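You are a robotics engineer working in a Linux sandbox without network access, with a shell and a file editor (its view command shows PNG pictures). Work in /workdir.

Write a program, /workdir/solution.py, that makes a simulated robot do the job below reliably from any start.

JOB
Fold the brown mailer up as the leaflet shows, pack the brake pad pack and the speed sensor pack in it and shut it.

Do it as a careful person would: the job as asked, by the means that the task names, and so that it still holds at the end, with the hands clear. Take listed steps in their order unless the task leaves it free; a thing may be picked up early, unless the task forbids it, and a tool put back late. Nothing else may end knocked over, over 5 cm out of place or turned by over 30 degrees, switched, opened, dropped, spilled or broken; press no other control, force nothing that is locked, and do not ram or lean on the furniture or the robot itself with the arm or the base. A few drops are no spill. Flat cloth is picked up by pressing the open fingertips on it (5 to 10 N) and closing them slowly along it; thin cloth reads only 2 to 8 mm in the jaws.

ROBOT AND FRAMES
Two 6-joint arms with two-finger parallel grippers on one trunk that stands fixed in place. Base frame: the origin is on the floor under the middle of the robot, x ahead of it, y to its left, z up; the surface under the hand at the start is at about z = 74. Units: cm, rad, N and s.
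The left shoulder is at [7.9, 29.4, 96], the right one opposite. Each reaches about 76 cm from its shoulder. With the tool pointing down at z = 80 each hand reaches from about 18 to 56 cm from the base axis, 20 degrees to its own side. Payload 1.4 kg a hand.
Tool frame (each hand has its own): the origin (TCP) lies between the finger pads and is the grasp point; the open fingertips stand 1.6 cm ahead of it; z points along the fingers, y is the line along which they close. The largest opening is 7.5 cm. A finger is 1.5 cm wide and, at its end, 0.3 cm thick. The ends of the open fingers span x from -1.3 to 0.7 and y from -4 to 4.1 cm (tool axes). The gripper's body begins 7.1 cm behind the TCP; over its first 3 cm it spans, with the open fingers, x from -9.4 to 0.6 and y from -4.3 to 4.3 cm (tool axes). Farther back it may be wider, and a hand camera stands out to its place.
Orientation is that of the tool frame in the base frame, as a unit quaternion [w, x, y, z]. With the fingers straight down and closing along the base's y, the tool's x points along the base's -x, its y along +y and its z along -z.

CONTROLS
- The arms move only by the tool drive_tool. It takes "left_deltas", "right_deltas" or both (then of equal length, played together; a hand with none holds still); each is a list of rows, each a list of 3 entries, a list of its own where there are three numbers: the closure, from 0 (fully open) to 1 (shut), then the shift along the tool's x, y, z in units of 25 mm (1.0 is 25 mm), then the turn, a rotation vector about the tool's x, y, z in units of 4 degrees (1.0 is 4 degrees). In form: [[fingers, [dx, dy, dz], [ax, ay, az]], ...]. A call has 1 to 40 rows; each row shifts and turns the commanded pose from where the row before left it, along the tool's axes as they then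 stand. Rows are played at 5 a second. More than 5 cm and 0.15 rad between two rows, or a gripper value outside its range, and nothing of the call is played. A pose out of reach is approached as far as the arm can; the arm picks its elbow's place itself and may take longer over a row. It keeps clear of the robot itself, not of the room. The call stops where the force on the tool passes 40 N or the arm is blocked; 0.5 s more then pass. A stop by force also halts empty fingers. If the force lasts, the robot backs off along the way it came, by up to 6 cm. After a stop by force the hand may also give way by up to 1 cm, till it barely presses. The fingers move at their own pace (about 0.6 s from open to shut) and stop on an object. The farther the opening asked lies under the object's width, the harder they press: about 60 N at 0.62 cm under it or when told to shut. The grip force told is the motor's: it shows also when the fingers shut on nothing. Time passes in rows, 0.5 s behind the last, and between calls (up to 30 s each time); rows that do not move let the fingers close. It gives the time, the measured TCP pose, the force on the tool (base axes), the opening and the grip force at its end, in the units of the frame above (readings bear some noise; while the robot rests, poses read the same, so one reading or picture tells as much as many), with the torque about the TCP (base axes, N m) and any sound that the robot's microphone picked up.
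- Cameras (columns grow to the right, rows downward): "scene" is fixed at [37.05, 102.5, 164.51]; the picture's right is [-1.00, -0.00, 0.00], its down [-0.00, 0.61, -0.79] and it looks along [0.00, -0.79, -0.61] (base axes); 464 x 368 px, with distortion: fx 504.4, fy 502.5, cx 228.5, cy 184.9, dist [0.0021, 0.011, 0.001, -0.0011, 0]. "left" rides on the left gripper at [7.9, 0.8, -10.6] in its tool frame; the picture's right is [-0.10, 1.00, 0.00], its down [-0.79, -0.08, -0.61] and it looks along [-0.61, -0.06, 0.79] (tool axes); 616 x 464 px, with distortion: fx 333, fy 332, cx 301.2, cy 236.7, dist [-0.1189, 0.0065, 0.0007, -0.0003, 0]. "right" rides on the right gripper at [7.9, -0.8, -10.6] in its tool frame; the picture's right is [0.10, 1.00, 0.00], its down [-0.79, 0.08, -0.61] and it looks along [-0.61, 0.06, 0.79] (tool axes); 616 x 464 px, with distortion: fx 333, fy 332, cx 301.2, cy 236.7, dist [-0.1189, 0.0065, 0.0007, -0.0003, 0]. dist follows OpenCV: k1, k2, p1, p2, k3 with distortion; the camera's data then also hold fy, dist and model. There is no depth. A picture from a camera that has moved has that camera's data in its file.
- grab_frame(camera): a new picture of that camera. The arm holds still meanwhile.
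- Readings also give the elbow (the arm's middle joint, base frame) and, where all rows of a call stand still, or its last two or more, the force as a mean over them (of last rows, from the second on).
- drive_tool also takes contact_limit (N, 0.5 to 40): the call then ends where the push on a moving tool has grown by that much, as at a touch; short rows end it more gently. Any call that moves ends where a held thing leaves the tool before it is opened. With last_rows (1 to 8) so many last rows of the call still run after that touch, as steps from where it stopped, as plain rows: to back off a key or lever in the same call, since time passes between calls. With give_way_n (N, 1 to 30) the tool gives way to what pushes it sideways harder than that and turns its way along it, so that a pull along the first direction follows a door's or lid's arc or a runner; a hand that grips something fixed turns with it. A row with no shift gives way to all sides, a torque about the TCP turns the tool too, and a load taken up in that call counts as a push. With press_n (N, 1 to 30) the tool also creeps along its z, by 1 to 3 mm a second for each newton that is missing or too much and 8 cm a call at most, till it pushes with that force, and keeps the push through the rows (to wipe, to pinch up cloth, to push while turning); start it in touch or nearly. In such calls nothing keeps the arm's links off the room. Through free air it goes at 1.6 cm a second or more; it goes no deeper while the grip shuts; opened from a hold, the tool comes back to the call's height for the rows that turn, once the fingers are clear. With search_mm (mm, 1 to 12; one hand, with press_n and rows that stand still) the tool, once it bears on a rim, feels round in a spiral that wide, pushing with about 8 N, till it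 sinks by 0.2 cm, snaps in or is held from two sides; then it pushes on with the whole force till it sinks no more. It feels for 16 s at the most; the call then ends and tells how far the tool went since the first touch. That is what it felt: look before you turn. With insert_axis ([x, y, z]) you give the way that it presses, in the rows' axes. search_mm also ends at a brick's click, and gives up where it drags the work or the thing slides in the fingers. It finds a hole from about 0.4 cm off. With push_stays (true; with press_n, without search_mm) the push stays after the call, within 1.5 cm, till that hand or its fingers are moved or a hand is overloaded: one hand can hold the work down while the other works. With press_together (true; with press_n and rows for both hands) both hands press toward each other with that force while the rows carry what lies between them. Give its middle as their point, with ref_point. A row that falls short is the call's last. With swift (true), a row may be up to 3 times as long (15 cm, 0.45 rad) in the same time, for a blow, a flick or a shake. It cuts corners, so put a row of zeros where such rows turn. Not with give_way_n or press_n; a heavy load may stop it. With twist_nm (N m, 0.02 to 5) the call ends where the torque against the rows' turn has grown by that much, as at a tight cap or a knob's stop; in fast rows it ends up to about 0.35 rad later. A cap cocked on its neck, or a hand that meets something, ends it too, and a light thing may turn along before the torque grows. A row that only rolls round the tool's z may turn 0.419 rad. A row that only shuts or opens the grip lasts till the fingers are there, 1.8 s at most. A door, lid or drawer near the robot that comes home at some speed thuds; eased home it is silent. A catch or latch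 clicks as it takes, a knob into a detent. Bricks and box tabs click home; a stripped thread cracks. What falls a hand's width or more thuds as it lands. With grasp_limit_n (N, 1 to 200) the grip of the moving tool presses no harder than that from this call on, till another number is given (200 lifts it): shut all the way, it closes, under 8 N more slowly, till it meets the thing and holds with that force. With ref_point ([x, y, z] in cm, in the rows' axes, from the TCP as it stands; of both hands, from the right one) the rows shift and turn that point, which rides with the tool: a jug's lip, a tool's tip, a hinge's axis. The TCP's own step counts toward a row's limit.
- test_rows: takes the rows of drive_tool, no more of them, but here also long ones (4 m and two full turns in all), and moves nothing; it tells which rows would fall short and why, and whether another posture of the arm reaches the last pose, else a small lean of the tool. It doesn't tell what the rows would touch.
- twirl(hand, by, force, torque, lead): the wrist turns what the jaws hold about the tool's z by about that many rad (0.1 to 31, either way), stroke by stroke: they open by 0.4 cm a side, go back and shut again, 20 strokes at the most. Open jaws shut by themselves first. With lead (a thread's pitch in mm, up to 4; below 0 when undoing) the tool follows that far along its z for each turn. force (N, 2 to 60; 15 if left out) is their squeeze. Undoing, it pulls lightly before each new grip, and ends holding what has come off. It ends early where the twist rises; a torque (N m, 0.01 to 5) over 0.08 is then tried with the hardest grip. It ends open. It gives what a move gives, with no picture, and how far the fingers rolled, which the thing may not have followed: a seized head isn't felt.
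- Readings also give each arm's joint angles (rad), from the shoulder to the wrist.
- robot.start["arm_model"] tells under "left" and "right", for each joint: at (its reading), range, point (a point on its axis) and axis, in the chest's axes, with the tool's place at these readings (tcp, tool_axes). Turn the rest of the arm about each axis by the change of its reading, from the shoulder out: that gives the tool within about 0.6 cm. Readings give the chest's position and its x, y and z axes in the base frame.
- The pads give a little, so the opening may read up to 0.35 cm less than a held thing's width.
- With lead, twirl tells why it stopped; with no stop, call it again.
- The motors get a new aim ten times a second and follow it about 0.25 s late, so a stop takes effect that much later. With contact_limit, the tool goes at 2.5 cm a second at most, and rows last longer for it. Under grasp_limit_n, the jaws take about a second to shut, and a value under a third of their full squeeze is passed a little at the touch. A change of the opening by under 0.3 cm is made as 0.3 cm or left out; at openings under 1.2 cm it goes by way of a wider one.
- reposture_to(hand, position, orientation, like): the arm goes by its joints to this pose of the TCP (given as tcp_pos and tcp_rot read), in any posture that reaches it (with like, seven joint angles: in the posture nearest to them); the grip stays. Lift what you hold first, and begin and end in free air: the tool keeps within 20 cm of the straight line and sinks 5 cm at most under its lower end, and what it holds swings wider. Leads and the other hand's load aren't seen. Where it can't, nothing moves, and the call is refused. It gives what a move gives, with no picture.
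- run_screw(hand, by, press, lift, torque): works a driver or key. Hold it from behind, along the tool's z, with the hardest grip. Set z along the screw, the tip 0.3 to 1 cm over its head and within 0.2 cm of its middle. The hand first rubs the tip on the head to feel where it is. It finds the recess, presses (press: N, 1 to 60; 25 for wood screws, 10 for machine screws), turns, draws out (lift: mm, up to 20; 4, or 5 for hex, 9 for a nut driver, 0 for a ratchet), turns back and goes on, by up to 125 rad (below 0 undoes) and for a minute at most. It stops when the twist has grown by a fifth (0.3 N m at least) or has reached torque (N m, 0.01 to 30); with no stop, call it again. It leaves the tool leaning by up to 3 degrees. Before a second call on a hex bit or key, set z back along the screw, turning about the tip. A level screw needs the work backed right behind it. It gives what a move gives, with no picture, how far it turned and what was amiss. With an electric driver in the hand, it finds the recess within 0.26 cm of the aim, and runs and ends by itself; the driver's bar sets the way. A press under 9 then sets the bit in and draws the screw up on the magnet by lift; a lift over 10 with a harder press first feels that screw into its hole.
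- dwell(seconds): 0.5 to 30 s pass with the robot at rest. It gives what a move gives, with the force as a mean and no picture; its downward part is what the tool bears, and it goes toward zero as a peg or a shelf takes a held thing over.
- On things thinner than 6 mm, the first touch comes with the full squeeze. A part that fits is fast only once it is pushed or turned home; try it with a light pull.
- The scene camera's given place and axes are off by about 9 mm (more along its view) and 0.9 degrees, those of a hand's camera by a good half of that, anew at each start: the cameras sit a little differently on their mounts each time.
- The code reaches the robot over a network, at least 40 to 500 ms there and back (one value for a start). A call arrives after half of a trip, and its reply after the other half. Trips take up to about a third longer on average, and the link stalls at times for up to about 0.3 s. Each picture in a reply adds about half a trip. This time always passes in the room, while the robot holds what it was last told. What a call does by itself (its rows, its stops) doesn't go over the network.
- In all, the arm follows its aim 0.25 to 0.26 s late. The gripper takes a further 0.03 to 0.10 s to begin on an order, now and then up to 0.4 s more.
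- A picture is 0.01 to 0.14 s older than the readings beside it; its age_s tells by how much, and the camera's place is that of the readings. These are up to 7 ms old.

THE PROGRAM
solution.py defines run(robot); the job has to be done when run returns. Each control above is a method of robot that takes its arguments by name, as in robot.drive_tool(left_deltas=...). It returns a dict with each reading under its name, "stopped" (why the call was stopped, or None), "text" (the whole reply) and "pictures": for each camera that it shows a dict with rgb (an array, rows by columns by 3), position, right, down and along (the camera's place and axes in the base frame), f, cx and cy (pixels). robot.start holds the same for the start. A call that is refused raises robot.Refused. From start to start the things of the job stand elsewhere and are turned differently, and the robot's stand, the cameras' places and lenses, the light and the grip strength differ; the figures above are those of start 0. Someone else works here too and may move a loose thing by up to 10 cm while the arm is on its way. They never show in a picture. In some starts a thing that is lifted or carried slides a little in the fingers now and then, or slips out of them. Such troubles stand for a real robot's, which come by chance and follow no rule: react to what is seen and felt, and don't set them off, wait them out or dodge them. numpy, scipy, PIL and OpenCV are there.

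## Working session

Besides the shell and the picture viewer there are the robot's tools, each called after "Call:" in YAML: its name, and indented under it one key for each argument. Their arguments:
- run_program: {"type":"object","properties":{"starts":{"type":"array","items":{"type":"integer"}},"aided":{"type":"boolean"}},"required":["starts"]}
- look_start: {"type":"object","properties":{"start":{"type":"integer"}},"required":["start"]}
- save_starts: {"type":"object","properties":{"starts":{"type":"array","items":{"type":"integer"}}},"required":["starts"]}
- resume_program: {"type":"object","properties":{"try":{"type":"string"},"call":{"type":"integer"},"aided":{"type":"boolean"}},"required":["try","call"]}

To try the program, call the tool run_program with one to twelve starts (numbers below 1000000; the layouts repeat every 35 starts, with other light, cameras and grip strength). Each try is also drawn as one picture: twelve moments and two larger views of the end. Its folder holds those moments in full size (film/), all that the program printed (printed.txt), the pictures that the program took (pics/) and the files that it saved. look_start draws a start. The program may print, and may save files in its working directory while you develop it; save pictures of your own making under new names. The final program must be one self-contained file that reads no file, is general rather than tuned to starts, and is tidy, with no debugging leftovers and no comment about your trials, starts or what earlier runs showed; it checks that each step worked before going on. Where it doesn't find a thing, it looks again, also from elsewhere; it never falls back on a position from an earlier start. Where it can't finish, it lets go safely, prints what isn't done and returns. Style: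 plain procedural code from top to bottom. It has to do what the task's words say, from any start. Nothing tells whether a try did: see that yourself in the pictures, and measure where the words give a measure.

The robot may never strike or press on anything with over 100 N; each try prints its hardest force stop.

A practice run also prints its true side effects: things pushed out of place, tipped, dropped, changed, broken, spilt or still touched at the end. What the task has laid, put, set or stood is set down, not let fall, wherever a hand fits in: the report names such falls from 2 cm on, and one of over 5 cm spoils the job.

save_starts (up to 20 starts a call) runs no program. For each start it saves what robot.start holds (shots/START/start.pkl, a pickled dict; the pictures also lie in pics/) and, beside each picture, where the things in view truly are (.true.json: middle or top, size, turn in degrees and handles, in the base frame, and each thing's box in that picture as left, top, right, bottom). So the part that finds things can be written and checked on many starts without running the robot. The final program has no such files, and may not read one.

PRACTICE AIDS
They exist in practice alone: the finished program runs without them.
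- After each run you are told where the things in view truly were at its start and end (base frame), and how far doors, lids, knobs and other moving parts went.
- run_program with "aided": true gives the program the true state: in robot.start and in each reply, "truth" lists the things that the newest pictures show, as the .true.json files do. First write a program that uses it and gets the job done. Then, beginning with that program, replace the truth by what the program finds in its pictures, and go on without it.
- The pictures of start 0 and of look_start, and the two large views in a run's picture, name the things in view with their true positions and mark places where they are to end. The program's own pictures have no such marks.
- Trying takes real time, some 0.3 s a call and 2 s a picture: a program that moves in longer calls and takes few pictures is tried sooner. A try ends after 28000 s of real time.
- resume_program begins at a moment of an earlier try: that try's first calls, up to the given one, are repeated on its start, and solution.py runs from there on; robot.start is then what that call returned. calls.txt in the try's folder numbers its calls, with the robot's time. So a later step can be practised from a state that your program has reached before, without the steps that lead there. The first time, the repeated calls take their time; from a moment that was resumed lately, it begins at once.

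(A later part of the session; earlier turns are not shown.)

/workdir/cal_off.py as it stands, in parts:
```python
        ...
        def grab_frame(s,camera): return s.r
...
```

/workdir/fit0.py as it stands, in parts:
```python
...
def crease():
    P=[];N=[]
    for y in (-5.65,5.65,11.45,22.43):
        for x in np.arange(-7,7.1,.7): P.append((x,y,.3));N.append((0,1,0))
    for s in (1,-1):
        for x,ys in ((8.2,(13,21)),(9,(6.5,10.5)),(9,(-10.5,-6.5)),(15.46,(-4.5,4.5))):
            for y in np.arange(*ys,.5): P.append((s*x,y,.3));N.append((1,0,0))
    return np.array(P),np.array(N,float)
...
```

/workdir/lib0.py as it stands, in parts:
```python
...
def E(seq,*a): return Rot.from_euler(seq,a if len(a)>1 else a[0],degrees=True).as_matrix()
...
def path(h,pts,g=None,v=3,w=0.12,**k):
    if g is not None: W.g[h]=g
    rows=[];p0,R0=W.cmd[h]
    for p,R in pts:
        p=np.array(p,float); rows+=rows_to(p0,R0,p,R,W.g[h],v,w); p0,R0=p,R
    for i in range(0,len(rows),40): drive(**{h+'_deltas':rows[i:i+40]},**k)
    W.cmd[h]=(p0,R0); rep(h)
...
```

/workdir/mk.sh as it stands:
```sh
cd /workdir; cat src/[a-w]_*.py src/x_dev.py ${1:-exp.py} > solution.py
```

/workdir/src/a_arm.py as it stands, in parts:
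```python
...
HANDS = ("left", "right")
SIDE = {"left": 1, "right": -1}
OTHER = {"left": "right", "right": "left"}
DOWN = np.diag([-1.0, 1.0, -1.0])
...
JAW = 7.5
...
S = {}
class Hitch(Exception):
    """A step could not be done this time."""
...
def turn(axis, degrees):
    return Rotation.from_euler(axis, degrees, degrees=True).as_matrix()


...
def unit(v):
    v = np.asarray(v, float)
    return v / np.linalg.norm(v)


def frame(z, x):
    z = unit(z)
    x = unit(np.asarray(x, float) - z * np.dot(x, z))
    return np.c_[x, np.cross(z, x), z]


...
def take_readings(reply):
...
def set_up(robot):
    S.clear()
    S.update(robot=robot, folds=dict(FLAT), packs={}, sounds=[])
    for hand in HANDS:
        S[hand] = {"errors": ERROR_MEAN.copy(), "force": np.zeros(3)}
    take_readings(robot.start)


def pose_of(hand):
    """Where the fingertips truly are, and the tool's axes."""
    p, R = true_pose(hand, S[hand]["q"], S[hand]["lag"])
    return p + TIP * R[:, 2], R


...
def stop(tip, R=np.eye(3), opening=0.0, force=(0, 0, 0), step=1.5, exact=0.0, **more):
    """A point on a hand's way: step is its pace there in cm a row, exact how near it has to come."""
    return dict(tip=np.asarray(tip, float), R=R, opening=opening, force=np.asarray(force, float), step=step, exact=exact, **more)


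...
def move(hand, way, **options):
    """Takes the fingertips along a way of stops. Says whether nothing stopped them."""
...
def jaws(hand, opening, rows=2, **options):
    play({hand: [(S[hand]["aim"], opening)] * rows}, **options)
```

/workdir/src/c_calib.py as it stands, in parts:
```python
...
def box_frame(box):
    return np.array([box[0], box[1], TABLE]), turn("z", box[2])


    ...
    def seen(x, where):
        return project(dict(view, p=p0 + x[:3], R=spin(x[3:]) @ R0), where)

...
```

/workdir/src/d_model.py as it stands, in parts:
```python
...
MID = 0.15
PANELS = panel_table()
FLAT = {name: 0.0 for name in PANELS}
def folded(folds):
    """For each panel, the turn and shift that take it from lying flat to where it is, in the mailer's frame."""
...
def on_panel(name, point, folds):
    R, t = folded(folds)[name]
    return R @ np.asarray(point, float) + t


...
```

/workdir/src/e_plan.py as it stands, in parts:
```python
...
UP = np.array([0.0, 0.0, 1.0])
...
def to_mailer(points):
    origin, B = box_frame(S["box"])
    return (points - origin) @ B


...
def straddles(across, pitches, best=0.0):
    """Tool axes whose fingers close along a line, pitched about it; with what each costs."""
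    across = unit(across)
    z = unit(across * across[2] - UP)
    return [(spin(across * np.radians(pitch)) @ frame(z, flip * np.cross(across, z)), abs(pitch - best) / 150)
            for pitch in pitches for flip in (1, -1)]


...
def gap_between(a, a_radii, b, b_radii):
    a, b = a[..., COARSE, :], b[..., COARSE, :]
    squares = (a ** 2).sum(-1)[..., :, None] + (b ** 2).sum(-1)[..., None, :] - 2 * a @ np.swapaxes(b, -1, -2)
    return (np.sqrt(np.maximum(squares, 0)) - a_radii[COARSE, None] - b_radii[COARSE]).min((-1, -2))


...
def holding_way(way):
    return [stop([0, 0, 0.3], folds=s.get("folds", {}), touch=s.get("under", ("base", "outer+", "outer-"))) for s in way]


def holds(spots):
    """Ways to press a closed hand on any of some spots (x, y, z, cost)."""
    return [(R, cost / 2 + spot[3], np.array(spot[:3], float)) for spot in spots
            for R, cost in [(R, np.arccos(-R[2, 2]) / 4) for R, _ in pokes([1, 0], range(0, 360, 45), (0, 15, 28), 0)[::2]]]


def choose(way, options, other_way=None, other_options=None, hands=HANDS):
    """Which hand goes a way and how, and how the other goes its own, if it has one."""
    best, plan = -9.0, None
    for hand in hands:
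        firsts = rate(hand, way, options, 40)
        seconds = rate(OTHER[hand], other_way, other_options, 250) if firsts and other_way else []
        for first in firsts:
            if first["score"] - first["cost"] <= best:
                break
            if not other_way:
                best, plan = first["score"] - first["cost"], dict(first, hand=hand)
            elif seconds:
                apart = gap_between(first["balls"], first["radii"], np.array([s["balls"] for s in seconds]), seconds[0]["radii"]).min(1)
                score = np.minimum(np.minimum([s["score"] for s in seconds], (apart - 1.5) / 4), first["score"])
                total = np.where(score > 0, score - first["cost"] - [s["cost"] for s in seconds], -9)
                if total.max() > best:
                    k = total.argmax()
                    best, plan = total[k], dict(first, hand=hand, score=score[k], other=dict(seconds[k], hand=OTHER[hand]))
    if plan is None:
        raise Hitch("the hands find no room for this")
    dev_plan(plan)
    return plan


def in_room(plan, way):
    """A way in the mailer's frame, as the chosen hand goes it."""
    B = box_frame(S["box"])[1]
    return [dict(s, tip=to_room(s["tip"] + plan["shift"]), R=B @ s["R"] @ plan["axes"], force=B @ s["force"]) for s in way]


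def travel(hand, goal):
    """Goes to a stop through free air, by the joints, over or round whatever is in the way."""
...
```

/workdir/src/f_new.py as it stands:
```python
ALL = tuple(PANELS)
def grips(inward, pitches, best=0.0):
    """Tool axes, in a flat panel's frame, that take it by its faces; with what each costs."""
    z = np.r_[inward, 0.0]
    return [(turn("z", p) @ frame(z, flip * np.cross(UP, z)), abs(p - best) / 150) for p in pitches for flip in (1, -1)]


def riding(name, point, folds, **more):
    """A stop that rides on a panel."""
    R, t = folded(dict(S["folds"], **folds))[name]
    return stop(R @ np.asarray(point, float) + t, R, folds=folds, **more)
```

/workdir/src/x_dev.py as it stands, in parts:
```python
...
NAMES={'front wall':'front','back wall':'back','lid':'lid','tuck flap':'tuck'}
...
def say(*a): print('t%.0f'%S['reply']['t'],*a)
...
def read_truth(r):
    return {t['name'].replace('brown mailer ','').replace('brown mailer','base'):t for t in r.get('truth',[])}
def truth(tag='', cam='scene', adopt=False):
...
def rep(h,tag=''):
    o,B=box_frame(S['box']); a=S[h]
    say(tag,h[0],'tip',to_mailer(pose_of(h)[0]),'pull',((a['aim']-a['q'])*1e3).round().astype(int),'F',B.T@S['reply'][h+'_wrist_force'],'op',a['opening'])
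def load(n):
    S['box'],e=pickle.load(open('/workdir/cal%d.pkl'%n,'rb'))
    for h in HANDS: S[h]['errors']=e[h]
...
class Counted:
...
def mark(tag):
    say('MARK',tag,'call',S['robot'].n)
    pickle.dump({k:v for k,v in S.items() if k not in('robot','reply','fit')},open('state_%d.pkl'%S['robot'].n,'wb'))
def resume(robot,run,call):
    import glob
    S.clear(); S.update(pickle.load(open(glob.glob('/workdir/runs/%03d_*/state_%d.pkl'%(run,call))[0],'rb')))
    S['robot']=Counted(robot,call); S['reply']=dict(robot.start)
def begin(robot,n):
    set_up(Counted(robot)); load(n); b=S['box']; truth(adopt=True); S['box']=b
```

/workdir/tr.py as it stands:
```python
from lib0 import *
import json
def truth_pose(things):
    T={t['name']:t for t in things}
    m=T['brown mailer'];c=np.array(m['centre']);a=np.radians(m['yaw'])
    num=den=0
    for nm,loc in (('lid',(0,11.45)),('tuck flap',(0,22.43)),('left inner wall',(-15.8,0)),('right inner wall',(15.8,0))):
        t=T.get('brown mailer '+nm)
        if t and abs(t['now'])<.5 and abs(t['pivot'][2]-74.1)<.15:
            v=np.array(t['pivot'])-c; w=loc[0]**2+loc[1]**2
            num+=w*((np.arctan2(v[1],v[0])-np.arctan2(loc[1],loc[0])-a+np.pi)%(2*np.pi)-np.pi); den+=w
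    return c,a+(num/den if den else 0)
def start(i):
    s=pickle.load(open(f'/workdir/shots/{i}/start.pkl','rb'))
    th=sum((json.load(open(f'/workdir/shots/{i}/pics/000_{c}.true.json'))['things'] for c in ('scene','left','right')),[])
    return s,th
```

Call:
resume_program:
  try: "024_start0"
  call: 22
  aided: true

```text
start 0: the program ran to its end; ended at 143 s after 76 calls; force stops 0; side effects: mailer is still touched; mailer front is still touched; picture: runs/025_start0/film.png
truly, at the start (base frame, cm): brown mailer middle [40.3, 8.5, 74.1], turned 168.0 degrees; brake pad pack middle [36.1, 30.3, 74.8], turned 172.0 degrees; brown mailer inside top [40.3, 8.1, 74.3], turned 168.0 degrees; speed sensor pack middle [41.0, -34.0, 74.8], turned -33.0 degrees; brown mailer lid middle [36.9, -8.1, 74.1], turned to -0.0 degrees (shut 90.0, open 0.0); brown mailer right lid wing middle [26.8, -6.1, 74.1], turned to 0.0 degrees (shut 90.0, open 0.0); brown mailer tuck flap middle [35.3, -16.0, 74.1], turned to -0.0 degrees (shut 90.0, open 0.0); brown mailer back wall middle [38.6, 0.1, 74.1], turned to -0.0 degrees (shut 90.0, open 0.0); brown mailer right front ear middle [30.8, 19.0, 74.1], turned to -0.0 degrees (shut 90.0, open 0.0); brown mailer right back ear middle [27.4, 2.5, 74.1], turned to 0.0 degrees (shut 90.0, open 0.0); brown mailer front wall middle [42.1, 16.8, 74.1], turned to 0.0 degrees (shut 90.0, open 0.0); brown mailer left lid wing middle [47.0, -10.3, 74.1], turned to 0.0 degrees (shut 90.0, open 0.0); brown mailer right outer wall middle [28.3, 10.9, 74.1], turned to -0.0 degrees (shut 90.0, open 0.0); brown mailer right wall top middle [25.2, 11.6, 74.1], turned to -0.0 degrees (shut 90.0, open 0.0);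 brown mailer right inner wall middle [22.1, 12.2, 74.1], turned to 0.0 degrees (shut 90.0, open 0.0); brown mailer left back ear middle [49.9, -2.1, 74.1], turned to 0.0 degrees (shut 90.0, open 0.0)
truly, at the end (base frame, cm): brown mailer middle [39.9, 6.0, 75.1], turned 166.0 degrees; brake pad pack middle [36.1, 30.3, 74.8], turned 172.0 degrees; brown mailer inside top [39.8, 5.6, 75.2], turned 166.0 degrees; speed sensor pack middle [41.0, -34.0, 74.8], turned -33.0 degrees; brown mailer front wall middle [41.4, 12.5, 78.7], turned to 59.3 degrees (shut 90.0, open 0.0); brown mailer right front ear middle [30.2, 15.2, 78.5], turned to -0.8 degrees (shut 90.0, open 0.0); brown mailer right outer wall middle [28.0, 8.9, 75.1], turned to 0.5 degrees (shut 90.0, open 0.0); brown mailer right wall top middle [24.8, 9.7, 75.1], turned to -0.0 degrees (shut 90.0, open 0.0); brown mailer back wall middle [37.8, -2.2, 74.6], turned to 15.2 degrees (shut 90.0, open 0.0); brown mailer right inner wall middle [21.7, 10.5, 75.1], turned to -0.0 degrees (shut 90.0, open 0.0); brown mailer left front ear middle [52.5, 9.7, 78.7], turned to -0.2 degrees (shut 90.0, open 0.0); brown mailer right back ear middle [26.7, 0.7, 74.5], turned to 0.9 degrees (shut 90.0, open 0.0); brown mailer left outer wall middle [51.7, 3.1, 75.3], turned to 0.5 degrees (shut 90.0, open 0.0); brown mailer left wall top middle [54.9, 2.3, 75.3], turned to -0.0 degrees (shut 90.0, open 0.0); brown mailer left back ear middle [49.0, -4.8, 74.6], turned to 0.1 degrees (shut 90.0, open 0.0); brown mailer lid middle [35.8, -10.3, 75.4], turned to -0.3 degrees (shut 90.0, open 0.0)
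truly, parts that move: brown mailer lid turns from 90 (shut) to 0 (open) degrees: -0 at the start, -0.6 to 0.1 on the way, -0.3 at the end; brown mailer right lid wing turns from 90 (shut) to 0 (open) degrees: 0 at the start, 0 to 0.4 on the way, 0.4 at the end; brown mailer tuck flap turns from 90 (shut) to 0 (open) degrees: -0 at the start, -0 to -0 on the way, -0 at the end; brown mailer back wall turns from 90 (shut) to 0 (open) degrees: -0 at the start, -0 to 22.1 on the way, 15.2 at the end; brown mailer right front ear turns from 90 (shut) to 0 (open) degrees: -0 at the start, -0.8 to -0 on the way, -0.8 at the end; brown mailer right back ear turns from 90 (shut) to 0 (open) degrees: 0 at the start, 0 to 0.9 on the way, 0.9 at the end; brown mailer front wall turns from 90 (shut) to 0 (open) degrees: 0 at the start, -0.1 to 119.1 on the way, 59.3 at the end; brown mailer left lid wing turns from 90 (shut) to 0 (open) degrees: 0 at the start, 0 to 0.1 on the way, 0.1 at the end
t36 plan left 1.00 tilt90 az100 x[1.  0.2 0. ] 
t52 MARK gripped call 30
t55  l tip [ 3.9  -4.85  2.12] pull [-7 35 -6 20 28 27] F [ 6.6  -4.63  4.8 ] op 0.22
t55   TRUTH top ([40.3, 8.0, 74.1], 168.0, 0) back=15.8 front=100.7
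t60   TRUTH rest ([40.3, 8.3, 74.3], 169.0, 2) back=15.7 front=50.3
t65   TRUTH rest ([40.3, 8.3, 74.3], 169.0, 2) back=15.7 front=50.3
t65 MARK 102 call 43
t70  l tip [ 4.18 -4.76  1.8 ] pull [ -9  37 -24  38  41  23] F [ 7.2 -4.   2.5] op 0.19
t70   TRUTH top ([39.9, 7.2, 74.3], 169.0, 1) back=15.8 front=99.5
t88   TRUTH rest ([40.3, 7.7, 75.7], 169.0, 15) back=15.3 front=57.5 outer+=0.7
t94   TRUTH rest ([40.3, 7.8, 75.4], 169.0, 12) back=15.3 front=56.3 outer+=0.7
t94 MARK 102 call 58
t99  l tip [ 4.2  -3.94  1.14] pull [ -8  35 -26  31  35  26] F [ 6.73 -6.33  3.6 ] op 0.19
t99   TRUTH top ([40.0, 5.9, 74.4], 169.0, 2) back=15.6 front=115.1
t104   TRUTH rest ([40.5, 7.2, 75.5], 169.0, 14) back=15.2 front=62.2
t110   TRUTH rest ([40.5, 7.2, 75.6], 169.0, 14) back=15.1 front=60.2
t110 MARK 120 call 72
t115  l tip [ 3.79 -3.38  2.34] pull [-11  69  -9 -19  30  57] F [ 5.36 -6.6  11.  ] op 0.22
t115   TRUTH top ([40.3, 4.7, 75.2], 168.0, 11) back=15.4 front=119.1 outer+=1.1
t120   TRUTH rest ([40.1, 6.6, 75.3], 168.0, 11) back=15.2 front=65.7 outer+=0.8
t127   TRUTH rest ([40.1, 6.6, 75.6], 168.0, 14) back=14.7 front=63.6 outer+=0.8
t127 MARK 135 call 86
t132  l tip [ 3.81 -2.99  4.33] pull [ -8 113   3 -80  30  66] F [ 3.59 -4.86 18.8 ] op 0.22
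t132   TRUTH top ([40.0, 4.0, 76.3], 167.0, 22) back=22.1 front=117.4 front ear+=-0.7 outer+=1.6 outer-=1.3
t138   TRUTH rest ([39.7, 5.6, 74.9], 167.0, 8) back=15.6 back ear+=0.9 front=68.3 front ear+=-0.8 outer+=0.9 outer-=0.8
t142   TRUTH rest ([39.7, 5.5, 75.6], 167.0, 14) back=15.2 back ear+=0.9 front=65.7 front ear+=-0.8 outer+=0.9 outer-=0.8
t142 MARK 145 call 97
```

```bash
cd /workdir; cat > exp.py <<'E'
def run(robot):
    resume(robot,25,30); rho=S['folds']['back']; hand='left'; x0=4; G=[x0,-7.8,MID]
    def at(front,base=0,**k): return riding('front',G,{'base':base,'back':rho,'front':front},touch=ALL,force=-4*UP*(base==0),step=1,**k)
    plan=dict(shift=np.zeros(3),axes=grips([0,1],[-10])[0][0])
    R=pose_of(hand)[1]
    plan['axes']=max((o[0] for o in grips([0,1],range(-30,31,10))),key=lambda A:np.trace(in_room(dict(plan,axes=A),[at(55)])[0]['R'].T@R))
    now=55
    for a,hold,back in ((112,30,68),(112,60,74),(112,120,80),(112,0,80)):
        move(hand,in_room(plan,[at(x) for x in np.linspace(now,a,5)[1:]])); rep(hand)
        for k in range(hold//30): S['robot'].dwell(seconds=30)
        truth('top')
        move(hand,in_room(plan,[at(x) for x in np.linspace(a,back,4)[1:]])); move(hand,in_room(plan,[dict(at(back),force=np.zeros(3))]))
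        jaws(hand,5,3); truth('rest'); S['robot'].dwell(seconds=10); truth('rest'); now=back
        jaws(hand,0,4)
    jaws(hand,5,3)
    for k in range(3): S['robot'].dwell(seconds=30); truth('rest')
E
sh mk.sh
```

```text
(no output)
```

Call:
resume_program:
  try: "025_start0"
  call: 30
  aided: true

```text
start 0: the program ran to its end; ended at 443 s after 50 calls; force stops 0; side effects: none; picture: runs/026_start0/film.png
truly, at the start (base frame, cm): brown mailer middle [40.3, 8.5, 74.1], turned 168.0 degrees; brake pad pack middle [36.1, 30.3, 74.8], turned 172.0 degrees; brown mailer inside top [40.3, 8.1, 74.3], turned 168.0 degrees; speed sensor pack middle [41.0, -34.0, 74.8], turned -33.0 degrees; brown mailer lid middle [36.9, -8.1, 74.1], turned to -0.0 degrees (shut 90.0, open 0.0); brown mailer right lid wing middle [26.8, -6.1, 74.1], turned to 0.0 degrees (shut 90.0, open 0.0); brown mailer tuck flap middle [35.3, -16.0, 74.1], turned to -0.0 degrees (shut 90.0, open 0.0); brown mailer back wall middle [38.6, 0.1, 74.1], turned to -0.0 degrees (shut 90.0, open 0.0); brown mailer right front ear middle [30.8, 19.0, 74.1], turned to -0.0 degrees (shut 90.0, open 0.0); brown mailer right back ear middle [27.4, 2.5, 74.1], turned to 0.0 degrees (shut 90.0, open 0.0); brown mailer front wall middle [42.1, 16.8, 74.1], turned to 0.0 degrees (shut 90.0, open 0.0); brown mailer left lid wing middle [47.0, -10.3, 74.1], turned to 0.0 degrees (shut 90.0, open 0.0); brown mailer right outer wall middle [28.3, 10.9, 74.1], turned to -0.0 degrees (shut 90.0, open 0.0); brown mailer right wall top middle [25.2, 11.6, 74.1], turned to -0.0 degrees (shut 90.0, open 0.0); brown mailer right inner wall middle [22.1, 12.2, 74.1], turned to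 0.0 degrees (shut 90.0, open 0.0); brown mailer left back ear middle [49.9, -2.1, 74.1], turned to 0.0 degrees (shut 90.0, open 0.0)
truly, at the end (base frame, cm): brown mailer middle [39.8, 8.7, 75.6], turned 169.0 degrees; brake pad pack middle [36.1, 30.3, 74.8], turned 172.0 degrees; brown mailer inside top [39.7, 8.2, 75.6], turned 169.0 degrees; speed sensor pack middle [41.0, -34.0, 74.8], turned -33.0 degrees; brown mailer front wall middle [41.0, 14.5, 79.9], turned to 65.5 degrees (shut 90.0, open 0.0); brown mailer right front ear middle [29.7, 16.7, 79.8], turned to 0.0 degrees (shut 90.0, open 0.0); brown mailer right outer wall middle [27.8, 11.0, 75.6], turned to 0.7 degrees (shut 90.0, open 0.0); brown mailer right wall top middle [24.6, 11.6, 75.7], turned to -0.0 degrees (shut 90.0, open 0.0); brown mailer left front ear middle [52.2, 12.3, 79.8], turned to 0.0 degrees (shut 90.0, open 0.0); brown mailer back wall middle [38.2, 0.4, 74.2], turned to 14.9 degrees (shut 90.0, open 0.0); brown mailer right inner wall middle [21.5, 12.2, 75.7], turned to -0.0 degrees (shut 90.0, open 0.0); brown mailer right back ear middle [27.0, 2.8, 74.2], turned to 0.2 degrees (shut 90.0, open 0.0); brown mailer left outer wall middle [51.8, 6.3, 75.6], turned to 0.4 degrees (shut 90.0, open 0.0); brown mailer left wall top middle [55.0, 5.6, 75.6], turned to -0.0 degrees (shut 90.0, open 0.0); brown mailer left back ear middle [49.5, -1.6, 74.2], turned to 0.0 degrees (shut 90.0, open 0.0); brown mailer left inner wall middle [58.1, 5.0, 75.7], turned to -0.0 degrees (shut 90.0, open 0.0)
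truly, parts that move: brown mailer lid turns from 90 (shut) to 0 (open) degrees: -0 at the start, -0.5 to 0.1 on the way, -0.4 at the end; brown mailer right lid wing turns from 90 (shut) to 0 (open) degrees: 0 at the start, 0 to 0.4 on the way, 0.4 at the end; brown mailer tuck flap turns from 90 (shut) to 0 (open) degrees: -0 at the start, -0 to -0 on the way, -0 at the end; brown mailer back wall turns from 90 (shut) to 0 (open) degrees: -0 at the start, -0 to 15.8 on the way, 14.9 at the end; brown mailer right front ear turns from 90 (shut) to 0 (open) degrees: -0 at the start, -0 to -0 on the way, 0 at the end; brown mailer right back ear turns from 90 (shut) to 0 (open) degrees: 0 at the start, 0 to 0.3 on the way, 0.2 at the end; brown mailer front wall turns from 90 (shut) to 0 (open) degrees: 0 at the start, 0 to 111.2 on the way, 65.5 at the end; brown mailer left lid wing turns from 90 (shut) to 0 (open) degrees: 0 at the start, 0 to 0.1 on the way, 0.1 at the end
t55  l tip [ 3.89 -4.36  2.05] pull [-6 40 -9 14 23 34] F [ 5.34 -4.98  6.2 ] op 0.19
t55   TRUTH top ([40.3, 8.0, 74.1], 168.0, 0) back=15.8 front=111.2
t91   TRUTH rest ([40.3, 8.2, 75.6], 169.0, 15) back=15.1 front=65.0
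t91   TRUTH rest ([40.3, 8.2, 75.6], 169.0, 15) back=15.1 front=65.0
t106  l tip [ 3.93 -4.19  1.42] pull [ -6  29 -16  35  30  20] F [ 8.26 -5.84  3.4 ] op 0.19
t106   TRUTH top ([40.4, 7.2, 74.7], 169.0, 5) back=15.3 front=105.5 outer-=0.7
t173   TRUTH rest ([40.9, 8.8, 75.6], 169.0, 15) back=15.2 front=65.4 outer-=0.8
t173   TRUTH rest ([40.9, 8.8, 75.6], 169.0, 15) back=15.2 front=65.4 outer-=0.8
t188  l tip [ 3.6  -4.39  2.21] pull [-15  47  -9  21  33  36] F [ 5.   -5.86  8.2 ] op 0.22
t188   TRUTH top ([40.1, 7.4, 74.9], 169.0, 7) back=14.9 front=104.0 outer+=1.7
t316   TRUTH rest ([40.1, 8.8, 75.6], 169.0, 15) back=15.2 front=65.5 outer+=0.8
t316   TRUTH rest ([40.1, 8.8, 75.6], 169.0, 15) back=15.2 front=65.5 outer+=0.8
t331  l tip [ 3.96 -4.44  2.07] pull [-13  45 -14  16  35  36] F [ 5.59 -6.25  6.6 ] op 0.19
t331   TRUTH top ([39.8, 7.6, 75.1], 169.0, 9) back=15.3 front=99.4 outer+=1.4
t336   TRUTH rest ([39.9, 8.9, 75.6], 169.0, 15) back=15.4 front=65.5 outer+=0.8
t336   TRUTH rest ([39.9, 8.9, 75.6], 169.0, 15) back=15.4 front=65.5 outer+=0.8
t350   TRUTH rest ([39.8, 8.7, 75.6], 169.0, 15) back=14.9 front=65.5 outer+=0.7
t350   TRUTH rest ([39.8, 8.7, 75.6], 169.0, 15) back=14.9 front=65.5 outer+=0.7
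t350   TRUTH rest ([39.8, 8.7, 75.6], 169.0, 15) back=14.9 front=65.5 outer+=0.7
```

```bash
cd /workdir; python3 - <<'E'
import json
th=json.load(open('shots/0/pics/000_scene.true.json'))['things']
for t in th[:5]: print(t)
s=open('src/e_plan.py').read()
s=s.replace('''apart = gap_between(first["balls"], first["radii"],''','''apart = gap_between(first["balls"][:len(other_way)], first["radii"],''')
open('src/e_plan.py','w').write(s)
E
python3 - <<'E'
import sys; sys.path.insert(0,'/workdir')
from tr import *
s,th=start(0); c,a=truth_pose(th); B=E('z',np.degrees(a)); seen=set()
for t in th:
    if 'mailer' in t['name'] and t['name'] not in seen and 'centre' in t:
        seen.add(t['name']); print(t['name'][13:],B.T@(np.array(t['centre'])-c),t.get('size'))
E
```

```text
{'name': 'brown mailer', 'centre': [40.3, 8.5, 74.1], 'size': [18.6, 11.3, 0.3], 'yaw': 168.0, 'tilt': 0, 'foot_top_z': [74.0, 74.3], 'box': [178, 217, 260, 258]}
{'name': 'brake pad pack', 'centre': [36.1, 30.3, 74.8], 'size': [7.5, 4.8, 1.7], 'yaw': 172.0, 'tilt': 0, 'foot_top_z': [74.0, 75.7], 'box': [219, 291, 256, 316]}
{'name': 'brown mailer inside', 'top': [40.3, 8.1, 74.3], 'size': [14.2, 8.6], 'yaw': 168.0}
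{'name': 'speed sensor pack', 'centre': [41.0, -34.0, 74.8], 'size': [8.5, 4.5, 1.7], 'yaw': -33.0, 'tilt': 0, 'foot_top_z': [74.0, 75.7], 'box': [205, 133, 212, 146]}
{'name': 'brown mailer lid', 'centre': [36.9, -8.1, 74.1], 'moves': 'turns', 'axis': [-0.98, 0.2, 0.0], 'pivot': [38.0, -2.7, 74.1], 'now': -0.0, 'shut_open': [90.0, 0.0], 'box': [200, 179, 266, 211]}
 [0. 0. 0.] [18.6, 11.3, 0.3]
lid [-0.01 16.94  0.  ] None
right lid wing [10.28 17.02  0.  ] None
tuck flap [-0.04 25.    0.  ] None
back wall [-0.03  8.57  0.  ] None
right front ear [11.42 -8.37  0.  ] None
right back ear [11.43  8.47  0.  ] None
front wall [-0.09 -8.49  0.  ] None
left lid wing [-10.35  17.07   0.  ] None
right outer wall [12.24  0.07  0.  ] None
right wall top [15.41  0.    0.  ] None
right inner wall [18.57  0.04  0.  ] None
left back ear [-11.54   8.45   0.  ] None
```

```bash
cd /workdir; cat >> src/x_dev.py <<'E'
CENTRES={'base':(0,0),'lid':(0,16.94),'tuck':(0,24.97),'back':(0,8.55),'front':(0,-8.5)}
for s_,m in ((1,'+'),(-1,'-')): CENTRES.update({n+m:(s_*x,y) for n,(x,y) in {'wing':(10.31,17.04),'front ear':(11.47,-8.42),'back ear':(11.47,8.45),'outer':(12.22,0),'top':(15.46,0),'inner':(18.57,0)}.items()})
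def true_state(T,folds,box):
    folds=dict(folds); folds.update({NAMES[n]:t['now'] for n,t in T.items() if n in NAMES})
    pts={NAMES.get(n,n):np.array(t['centre']) for n,t in T.items() if n in NAMES or n=='base'}
    def res(x):
        o,B=box_frame(x[:3]); pl=folded(dict(folds,base=x[3]))
        return np.concatenate([o+B@(pl[n][0]@np.r_[CENTRES[n],MID]+pl[n][1])-p for n,p in pts.items()])
    r=least_squares(res,np.r_[box,folds['base']]); folds['base']=r.x[3] if abs(r.x[3])>.7 else 0.
    return r.x[:3],folds,np.abs(r.fun).max()
def show(folds): return ' '.join('%s=%.0f'%(n.replace('front ear','fe').replace('back ear','be'),a) for n,a in folds.items() if abs(a)>1.5)
def peek(tag='',cams=('scene',)):
    T={}
    for c in cams: T.update(read_truth(S['robot'].grab_frame(camera=c)))
    box,folds,e=true_state(T,S['folds'],S['box'])
    say('  TRUE',tag,box,'e%.2f'%e,show({n:a for n,a in folds.items() if n=='base' or n in [NAMES.get(k) for k in T]}))
    return box,folds
def observe(tag='',cams=('scene','left','right')):
    S['box'],S['folds']=peek(tag,cams)
E
cat > src/g_steps.py <<'E'


# ---------------------------------------------------------------- strokes

ALL = tuple(PANELS)
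LIMIT = 118.0


def grips(inward, pitches, best=0.0):
    """Tool axes, in a flat panel's frame, that take it by its faces; with what each costs."""
    z = np.r_[inward, 0.0]
    return [(turn("z", p) @ frame(z, flip * np.cross(UP, z)), abs(p - best) / 150) for p in pitches for flip in (1, -1)]


def shifted(options, shifts):
    """Each of the options at each of some shifts (x, y, z, cost)."""
    return [(R, cost + shift[3], np.array(shift[:3], float)) for R, cost in options for shift in shifts]


def riding(name, point, folds, **more):
    """A stop that rides on a panel."""
    R, t = folded(dict(S["folds"], **folds))[name]
    return stop(R @ np.asarray(point, float) + t, R, folds=folds, **more)


def press(plan, force=15.0):
    """Sets a closed hand on its spot and keeps it pressing there."""
    way = in_room(plan, [stop([0, 0, 4]), stop([0, 0, 1.1], exact=0.25), stop([0, 0, 0.3], step=0.3),
                         stop([0, 0, 0.3], force=[0, 0, -force])])
    travel(plan["hand"], way[0])
    if not move(plan["hand"], way[1:]):
        raise Hitch("the hold on the mailer was stopped")


def let_go(hand, back=5.0):
    """Takes the load off a hand and draws it back along its fingers and upward."""
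    tip, R = pose_of(hand)
    move(hand, [stop(tip, R, S[hand]["asked"]), stop(tip + back * unit(UP - R[:, 2]), R, S[hand]["asked"], step=2)])


def rest_stop(hand):
    R = turn("z", -15 * SIDE[hand]) @ DOWN
    return stop([27, 30 * SIDE[hand], 96], R, JAW)


def withdraw(hands=HANDS):
    for hand in hands:
        if np.linalg.norm(pose_of(hand)[0] - rest_stop(hand)["tip"]) > 3:
            travel(hand, rest_stop(hand))


def wait(seconds):
    take_readings(S["robot"].dwell(seconds=seconds))


def front_lift_way():
    """One pad presses against the front wall's edge and takes it up, about the back crease."""
    inward, gape = np.array([0, 1.0, 0]), 3.2
    edge, across = np.array([0, -11.37, 0]), inward * np.cos(0.2) + UP * np.sin(0.2)
    pad, more = edge + gape / 2 * across, dict(opening=gape, touch=ALL, under=("back", "base"))
    way = [stop(pad - 0.9 * inward + 3 * UP, **more), stop(pad - 0.6 * inward + 0.7 * UP, exact=0.12, **more),
           stop(pad - 0.6 * inward - 0.1 * UP, step=0.3, pause=True, **more),
           stop(pad, force=12 * inward - 2 * UP, step=0.3, pause=True, **more)]
    for angle, push, lift in ((4, 12, 0.5), (8, 12, 1), (13, 12, 1.6), (20, 12, 2), (30, 12, 2), (41, 12, 2), (52, 12, 2),
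                              (40, 6, 1), (28, 0, 0)):
        folds = {"base": angle, "back": angle, "front": 4.3 * lift}
        force = turn("x", -angle) @ [0, push, lift]
        way.append(stop(on_panel("front", edge, dict(FLAT, **folds)) + pad - edge, force=force, step=0.8, folds=folds, **more))
    way.append(stop(way[-1]["tip"] - 2 * inward + UP, folds=folds, **more))
    return way, straddles(across, range(-30, 31, 10))


FRONT_GRIP = [0, -7.8, MID]


def on_front(base, back, front, down=0.0, ahead=0.0, **more):
    """The stop of a hand that grips the front wall."""
    folds = {"base": base, "back": back, "front": front}
    more = dict(dict(touch=ALL, under=("back", "base"), step=1.2), **more)
    return riding("front", FRONT_GRIP, folds, force=turn("x", -base) @ [0, 0, ahead] - down * UP, **more)


def walls_way(raised):
    """The raised front wall is gripped, swung over the back crease and back, and then folded over its own."""
    R, folds = turn("x", -35), {"base": raised, "back": raised}
    middle = on_panel("front", [0, -9.6, MID], dict(FLAT, **folds))
    more = dict(opening=5.0, under=("back", "base"), folds=folds)
    reach = [stop(middle - 4 * R[:, 1], R, **more), stop(middle + 1.8 * R[:, 1], R, exact=0.15, touch=ALL, **more)]
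    held = [on_front(a, a, f, ahead=3) for a, f in ((20, 15), (40, 5), (60, 0))] + [on_front(78, 78, 0, down=10, ahead=3)]
    over = [on_front(a, a, 0, down=12, ahead=3) for a in (92, 106, LIMIT)]
    back = [on_front(100, 100, 0, 8), on_front(82, 82, 0, 4), on_front(66, 66, 0, 2), on_front(45, 66, 5), on_front(22, 66, 20),
            on_front(0, 66, 45, 4)] + [on_front(0, 66, a, 6) for a in (70, 95, LIMIT)]
    return reach, held, over, back


def raise_walls():
    lift, straddling = front_lift_way()
    reach, held, over, back = walls_way(18)
    spots = [(x, 8.2, 0, abs(abs(x) - 3) / 30) for x in (-5, -3, 3, 5)]
    plan = choose(reach + held + over + back, shifted(grips([0, 1], range(-40, 41, 10)), [(x, 0, 0, abs(x) / 30) for x in (-3, 0, 3)]),
                  holding_way(reach + held), holds(spots))
    hand, holder = plan["hand"], plan["other"]
    first = choose(lift, shifted(straddling, [(holder["shift"][0], 0, 0, 0)]), holding_way(lift),
                   [(holder["axes"], 0, holder["shift"])], hands=[hand])
    press(holder, 20)
    lift = in_room(first, lift)
    travel(hand, lift[0])
    move(hand, lift[1:])
    observe('lifted')
    reach = in_room(plan, walls_way(S["folds"]["back"])[0])
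    travel(hand, reach[0])
    move(hand, reach[1:])
    jaws(hand, 0, 4)
    move(hand, in_room(plan, held))
    peek('held')
    S["folds"].update(held[-1]["folds"])
    let_go(OTHER[hand])
    withdraw([OTHER[hand]])
    move(hand, in_room(plan, over))
    peek('over')
    wait(15)
    move(hand, in_room(plan, back))
    peek('front')
    wait(15)
    move(hand, in_room(plan, [on_front(0, 66, 92, 4), on_front(0, 66, 68)]))
    return plan
E
cat > exp.py <<'E'
def run(robot):
    begin(robot,0); withdraw()
    plan=raise_walls(); observe('walls'); S['plan']=plan; mark('walls')
    jaws(plan['hand'],4,3); observe('free')
E
sh mk.sh
```

```text
(no output)
```

Call:
run_program:
  starts: [0]
  aided: true

```text
start 0: the program ran to its end; ended at 98 s after 37 calls; force stops 1, the hardest at 40 N; side effects: none; picture: runs/027_start0/film.png
truly, at the start (base frame, cm): brown mailer middle [40.3, 8.5, 74.1], turned 168.0 degrees; brake pad pack middle [36.1, 30.3, 74.8], turned 172.0 degrees; brown mailer inside top [40.3, 8.1, 74.3], turned 168.0 degrees; speed sensor pack middle [41.0, -34.0, 74.8], turned -33.0 degrees; brown mailer lid middle [36.9, -8.1, 74.1], turned to -0.0 degrees (shut 90.0, open 0.0); brown mailer right lid wing middle [26.8, -6.1, 74.1], turned to 0.0 degrees (shut 90.0, open 0.0); brown mailer tuck flap middle [35.3, -16.0, 74.1], turned to -0.0 degrees (shut 90.0, open 0.0); brown mailer back wall middle [38.6, 0.1, 74.1], turned to -0.0 degrees (shut 90.0, open 0.0); brown mailer right front ear middle [30.8, 19.0, 74.1], turned to -0.0 degrees (shut 90.0, open 0.0); brown mailer right back ear middle [27.4, 2.5, 74.1], turned to 0.0 degrees (shut 90.0, open 0.0); brown mailer front wall middle [42.1,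 16.8, 74.1], turned to 0.0 degrees (shut 90.0, open 0.0); brown mailer left lid wing middle [47.0, -10.3, 74.1], turned to 0.0 degrees (shut 90.0, open 0.0); brown mailer right outer wall middle [28.3, 10.9, 74.1], turned to -0.0 degrees (shut 90.0, open 0.0); brown mailer right wall top middle [25.2, 11.6, 74.1], turned to -0.0 degrees (shut 90.0, open 0.0); brown mailer right inner wall middle [22.1, 12.2, 74.1], turned to 0.0 degrees (shut 90.0, open 0.0); brown mailer left back ear middle [49.9, -2.1, 74.1], turned to 0.0 degrees (shut 90.0, open 0.0)
truly, at the end (base frame, cm): brown mailer middle [40.5, 8.6, 74.2], turned 168.0 degrees; brake pad pack middle [36.1, 30.3, 74.8], turned 172.0 degrees; brown mailer inside top [40.4, 8.2, 74.3], turned 168.0 degrees; speed sensor pack middle [41.0, -34.0, 74.8], turned -33.0 degrees; brown mailer front wall middle [42.2, 16.9, 74.2], turned to 0.0 degrees (shut 90.0, open 0.0); brown mailer right front ear middle [30.9, 19.1, 74.2], turned to 0.0 degrees (shut 90.0, open 0.0); brown mailer right outer wall middle [28.5, 11.1, 74.2], turned to 0.0 degrees (shut 90.0, open 0.0); brown mailer left front ear middle [53.4, 14.5, 74.2], turned to 0.0 degrees (shut 90.0, open 0.0); brown mailer back wall middle [38.7, 0.2, 74.2], turned to -0.0 degrees (shut 90.0, open 0.0); brown mailer left outer wall middle [52.5, 6.1, 74.2], turned to 0.1 degrees (shut 90.0, open 0.0); brown mailer right wall top middle [25.3, 11.7, 74.2], turned to -0.0 degrees (shut 90.0, open 0.0); brown mailer right back ear middle [27.5, 2.7, 74.2], turned to 0.0 degrees (shut 90.0, open 0.0); brown mailer left wall top middle [55.6, 5.4, 74.2], turned to 0.0 degrees (shut 90.0, open 0.0); brown mailer right inner wall middle [22.2, 12.4, 74.2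], turned to -0.0 degrees (shut 90.0, open 0.0); brown mailer left back ear middle [50.0, -2.0, 74.2], turned to 0.1 degrees (shut 90.0, open 0.0); brown mailer left inner wall middle [58.7, 4.7, 74.2], turned to -0.0 degrees (shut 90.0, open 0.0)
truly, parts that move: brown mailer lid turns from 90 (shut) to 0 (open) degrees: -0 at the start, -0 to -0 on the way, 0 at the end; brown mailer right lid wing turns from 90 (shut) to 0 (open) degrees: 0 at the start, 0 to 0.1 on the way, 0.1 at the end; brown mailer tuck flap turns from 90 (shut) to 0 (open) degrees: -0 at the start, -0 to -0 on the way, -0 at the end; brown mailer back wall turns from 90 (shut) to 0 (open) degrees: -0 at the start, -0 to -0 on the way, -0 at the end; brown mailer right front ear turns from 90 (shut) to 0 (open) degrees: -0 at the start, -0 to -0 on the way, 0 at the end; brown mailer right back ear turns from 90 (shut) to 0 (open) degrees: 0 at the start, 0 to 0.1 on the way, 0 at the end; brown mailer front wall turns from 90 (shut) to 0 (open) degrees: 0 at the start, 0 to 0 on the way, 0 at the end; brown mailer left lid wing turns from 90 (shut) to 0 (open) degrees: 0 at the start, 0 to 0.1 on the way, 0.1 at the end
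t0   TRUTH  ([40.3, 8.5, 74.1], 168.0, 0) 
t4 plan left 1.00 tilt90 az120 x[0.9 0.5 0. ] | other [-3.   8.2  0. ] tilt28 az-90 x[ 0.9 -0.4  0.2]
t4 plan left 1.00 tilt11 az90 x[1. 0. 0.] | other [-3.   8.2  0. ] tilt28 az-90 x[ 0.9 -0.4  0.2]
t30   TRUE lifted [ 40.34   8.48 168.37] e0.07 
t35 STOP stopped in row 4 (left hand): the force on the tool passed its limit at 40 N (the readings are from after the stop); the commanded pose is now the mea []
t41   TRUE held [ 40.33   8.53 168.41] e0.06 
t51   TRUE over [ 40.32   8.54 168.42] e0.07 
t77   TRUE front [ 40.6    8.19 168.02] e0.13 
t95   TRUE walls [ 40.46   8.58 168.22] e0.09 
t95 MARK walls call 33
t97   TRUE free [ 40.46   8.58 168.22] e0.09
```

```bash
cd /workdir; python3 - <<'E'
s=open('src/g_steps.py').read()
s=s.replace('''           stop(pad - 0.6 * inward - 0.1 * UP, step=0.3, pause=True, **more),
           stop(pad, force=12 * inward - 2 * UP, step=0.3, pause=True, **more)]''','''           stop(pad - 0.6 * inward, step=0.3, **more), stop(pad - 0.6 * inward, force=-6 * UP, pause=True, **more),
           stop(pad, force=6 * inward - 6 * UP, step=0.3, **more), stop(pad, force=12 * inward - 4 * UP, pause=True, **more)]''')
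open('src/g_steps.py','w').write(s)
s=open('src/x_dev.py').read()
s=s.replace("def begin(robot,n):\n    set_up(Counted(robot)); load(n);","def begin(robot):\n    n=0 if read_truth(robot.start)['base']['centre'][0]>40 else 10\n    set_up(Counted(robot)); load(n);")
open('src/x_dev.py','w').write(s)
E
cat > exp.py <<'E'
def run(robot):
    begin(robot); withdraw()
    lift, straddling = front_lift_way()
    for x0 in (-3,3,-5,5):
        try: plan=choose(lift, shifted(straddling, [(x0, 0, 0, 0)]), holding_way(lift), holds([(x0,8.2,0,0)]))
        except Hitch as e: print(x0,e); continue
        hand=plan['hand']; press(plan['other'],20); w=in_room(plan,lift); travel(hand,w[0])
        def pad(): return to_mailer(pose_of(hand)[0])-1.6*np.array([0,np.cos(.2),np.sin(.2)])-[x0,-11.37,0]
        move(hand,w[1:2]); a=pad(); move(hand,w[2:4]); b=pad(); move(hand,w[4:6]); c=pad(); move(hand,w[6:9]); d=pad()
        print(x0,a,b,c,d); peek(cams=(hand,))
        move(hand,[w[7],w[6],dict(w[5],force=np.zeros(3)),w[0]]); let_go(OTHER[hand]); observe(cams=('scene',))
E
sh mk.sh
```

```text
(no output)
```

Call:
run_program:
  starts: [0]
  aided: true

```text
start 0: the program ran to its end; ended at 105 s after 68 calls; force stops 0; side effects: none; picture: runs/028_start0/film.png
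truly, at the start (base frame, cm): brown mailer middle [40.3, 8.5, 74.1], turned 168.0 degrees; brake pad pack middle [36.1, 30.3, 74.8], turned 172.0 degrees; brown mailer inside top [40.3, 8.1, 74.3], turned 168.0 degrees; speed sensor pack middle [41.0, -34.0, 74.8], turned -33.0 degrees; brown mailer lid middle [36.9, -8.1, 74.1], turned to -0.0 degrees (shut 90.0, open 0.0); brown mailer right lid wing middle [26.8, -6.1, 74.1], turned to 0.0 degrees (shut 90.0, open 0.0); brown mailer tuck flap middle [35.3, -16.0, 74.1], turned to -0.0 degrees (shut 90.0, open 0.0); brown mailer back wall middle [38.6, 0.1, 74.1], turned to -0.0 degrees (shut 90.0, open 0.0); brown mailer right front ear middle [30.8, 19.0, 74.1], turned to -0.0 degrees (shut 90.0, open 0.0); brown mailer right back ear middle [27.4, 2.5, 74.1], turned to 0.0 degrees (shut 90.0, open 0.0); brown mailer front wall middle [42.1, 16.8, 74.1], turned to 0.0 degrees (shut 90.0, open 0.0); brown mailer left lid wing middle [47.0, -10.3, 74.1], turned to 0.0 degrees (shut 90.0, open 0.0); brown mailer right outer wall middle [28.3, 10.9, 74.1], turned to -0.0 degrees (shut 90.0, open 0.0); brown mailer right wall top middle [25.2, 11.6, 74.1], turned to -0.0 degrees (shut 90.0, open 0.0); brown mailer right inner wall middle [22.1, 12.2, 74.1], turned to 0.0 degrees (shut 90.0, open 0.0); brown mailer left back ear middle [49.9, -2.1, 74.1], turned to 0.0 degrees (shut 90.0, open 0.0)
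truly, at the end (base frame, cm): brown mailer middle [40.3, 8.4, 74.2], turned 168.0 degrees; brake pad pack middle [36.1, 30.3, 74.8], turned 172.0 degrees; brown mailer inside top [40.3, 8.0, 74.3], turned 168.0 degrees; speed sensor pack middle [41.0, -34.0, 74.8], turned -33.0 degrees; brown mailer front wall middle [42.0, 16.8, 74.2], turned to 1.1 degrees (shut 90.0, open 0.0); brown mailer back wall middle [38.6, 0.0, 74.2], turned to 0.0 degrees (shut 90.0, open 0.0); brown mailer right front ear middle [30.8, 19.0, 74.2], turned to 0.0 degrees (shut 90.0, open 0.0); brown mailer right back ear middle [27.4, 2.5, 74.2], turned to 0.3 degrees (shut 90.0, open 0.0); brown mailer right lid wing middle [26.8, -6.2, 74.2], turned to 0.4 degrees (shut 90.0, open 0.0); brown mailer lid middle [36.9, -8.2, 74.2], turned to 0.1 degrees (shut 90.0, open 0.0); brown mailer right outer wall middle [28.3, 10.9, 74.2], turned to 0.9 degrees (shut 90.0, open 0.0); brown mailer right wall top middle [25.2, 11.5, 74.3], turned to -0.0 degrees (shut 90.0, open 0.0); brown mailer left front ear middle [53.3, 14.4, 74.2], turned to 0.0 degrees (shut 90.0, open 0.0); brown mailer tuck flap middle [35.3, -16.0, 74.2], turned to -0.0 degrees (shut 90.0, open 0.0); brown mailer right inner wall middle [22.1, 12.2, 74.3], turned to -0.0 degrees (shut 90.0, open 0.0); brown mailer left back ear middle [49.9, -2.1, 74.2], turned to 0.2 degrees (shut 90.0, open 0.0)
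truly, parts that move: brown mailer lid turns from 90 (shut) to 0 (open) degrees: -0 at the start, -0 to 0.1 on the way, 0.1 at the end; brown mailer right lid wing turns from 90 (shut) to 0 (open) degrees: 0 at the start, 0 to 0.4 on the way, 0.4 at the end; brown mailer tuck flap turns from 90 (shut) to 0 (open) degrees: -0 at the start, -0 to -0 on the way, -0 at the end; brown mailer back wall turns from 90 (shut) to 0 (open) degrees: -0 at the start, -0 to 13.4 on the way, 0 at the end; brown mailer right front ear turns from 90 (shut) to 0 (open) degrees: -0 at the start, -0 to -0 on the way, 0 at the end; brown mailer right back ear turns from 90 (shut) to 0 (open) degrees: 0 at the start, 0 to 0.3 on the way, 0.3 at the end; brown mailer front wall turns from 90 (shut) to 0 (open) degrees: 0 at the start, -0.1 to 6.8 on the way, 1.1 at the end; brown mailer left lid wing turns from 90 (shut) to 0 (open) degrees: 0 at the start, 0 to 0.3 on the way, 0.3 at the end
t0   TRUTH  ([40.3, 8.5, 74.1], 168.0, 0) 
t4 plan left 1.00 tilt11 az90 x[1. 0. 0.] | other [-3.   8.2  0. ] tilt15 az-90 x[ 0.9 -0.5  0.1]
-3 [ 0.05 -0.63  0.72] [ 0.05 -0.71 -0.2 ] [ 0.07  0.51 -0.09] [0.1  1.1  4.25]
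t26   TRUE  [ 40.34   8.45 168.38] e0.06 base=12 front=6 back=12 outer-=2
t33   TRUE  [ 40.34   8.46 168.36] e0.06 
t33 plan left 1.00 tilt11 az90 x[1. 0. 0.] | other [3.  8.2 0. ] tilt15 az-90 x[ 0.9 -0.5  0.1]
3 [ 0.06 -0.55  0.62] [-0.35 -0.43  0.03] [-0.43 -0.06  0.14] [0.28 6.11 5.18]
t48   TRUE  [ 40.33   8.46 168.39] e0.07 
t56   TRUE  [ 40.32   8.45 168.41] e0.06 
t56 plan left 1.00 tilt11 az90 x[1. 0. 0.] | other [-5.   8.2  0. ] tilt15 az-90 x[ 0.9 -0.5  0.1]
-5 [-0.18 -0.58  0.81] [-0.09 -0.73  0.01] [-0.15 -0.1   0.07] [0.73 7.14 4.82]
t74   TRUE  [ 40.34   8.45 168.39] e0.07 
t83   TRUE  [ 40.33   8.45 168.4 ] e0.05 
t83 plan left 1.00 tilt11 az90 x[1. 0. 0.] | other [5.  8.2 0. ] tilt15 az-90 x[ 0.9 -0.5  0.1]
5 [-0.04 -0.57  0.62] [-0.04 -0.72 -0.13] [-0.02 -0.13 -0.09] [-0.01  0.54  4.61]
t98   TRUE  [ 40.31   8.43 168.46] e0.08 base=13 front=7 back=13 outer+=2
t105   TRUE  [ 40.32   8.44 168.42] e0.06
```

```bash
cd /workdir; cat > exp.py <<'E'
def run(robot):
    begin(robot); withdraw()
    lift, straddling = front_lift_way()
    plan=choose(lift, shifted(straddling, [(4, 0, 0, 0)]), holding_way(lift), holds([(4,8.2,0,0)]))
    hand=plan['hand']; press(plan['other'],20)
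    for x0 in (3,5,2.5,4,3.5,6):
        plan['shift']=np.array([x0,0,0.]); w=in_room(plan,lift); travel(hand,w[0])
        def pad():
            p,R=pose_of(hand); R=box_frame(S['box'])[1].T@R; y=R[:,1]*np.sign(R[1,1])
            T=read_truth(S['robot'].grab_frame(camera=hand)); q=to_mailer(p)-S[hand]['opening']/2*y-[x0,-11.37,0]
            return '%5.2f %5.2f t%2.0f b%4.1f f%3.1f |'%(q[1],q[2],np.degrees(np.arcsin(y[2])),T['back wall']['now'],T['front wall']['now'])
        move(hand,w[1:4]); out=[pad()]
        for s in w[4:9]: move(hand,[s]); out.append(pad())
        print(x0,S['robot'].n,*out)
        move(hand,[w[7],w[6],dict(w[5],force=np.zeros(3)),w[0]])
E
sh mk.sh
```

```text
(no output)
```

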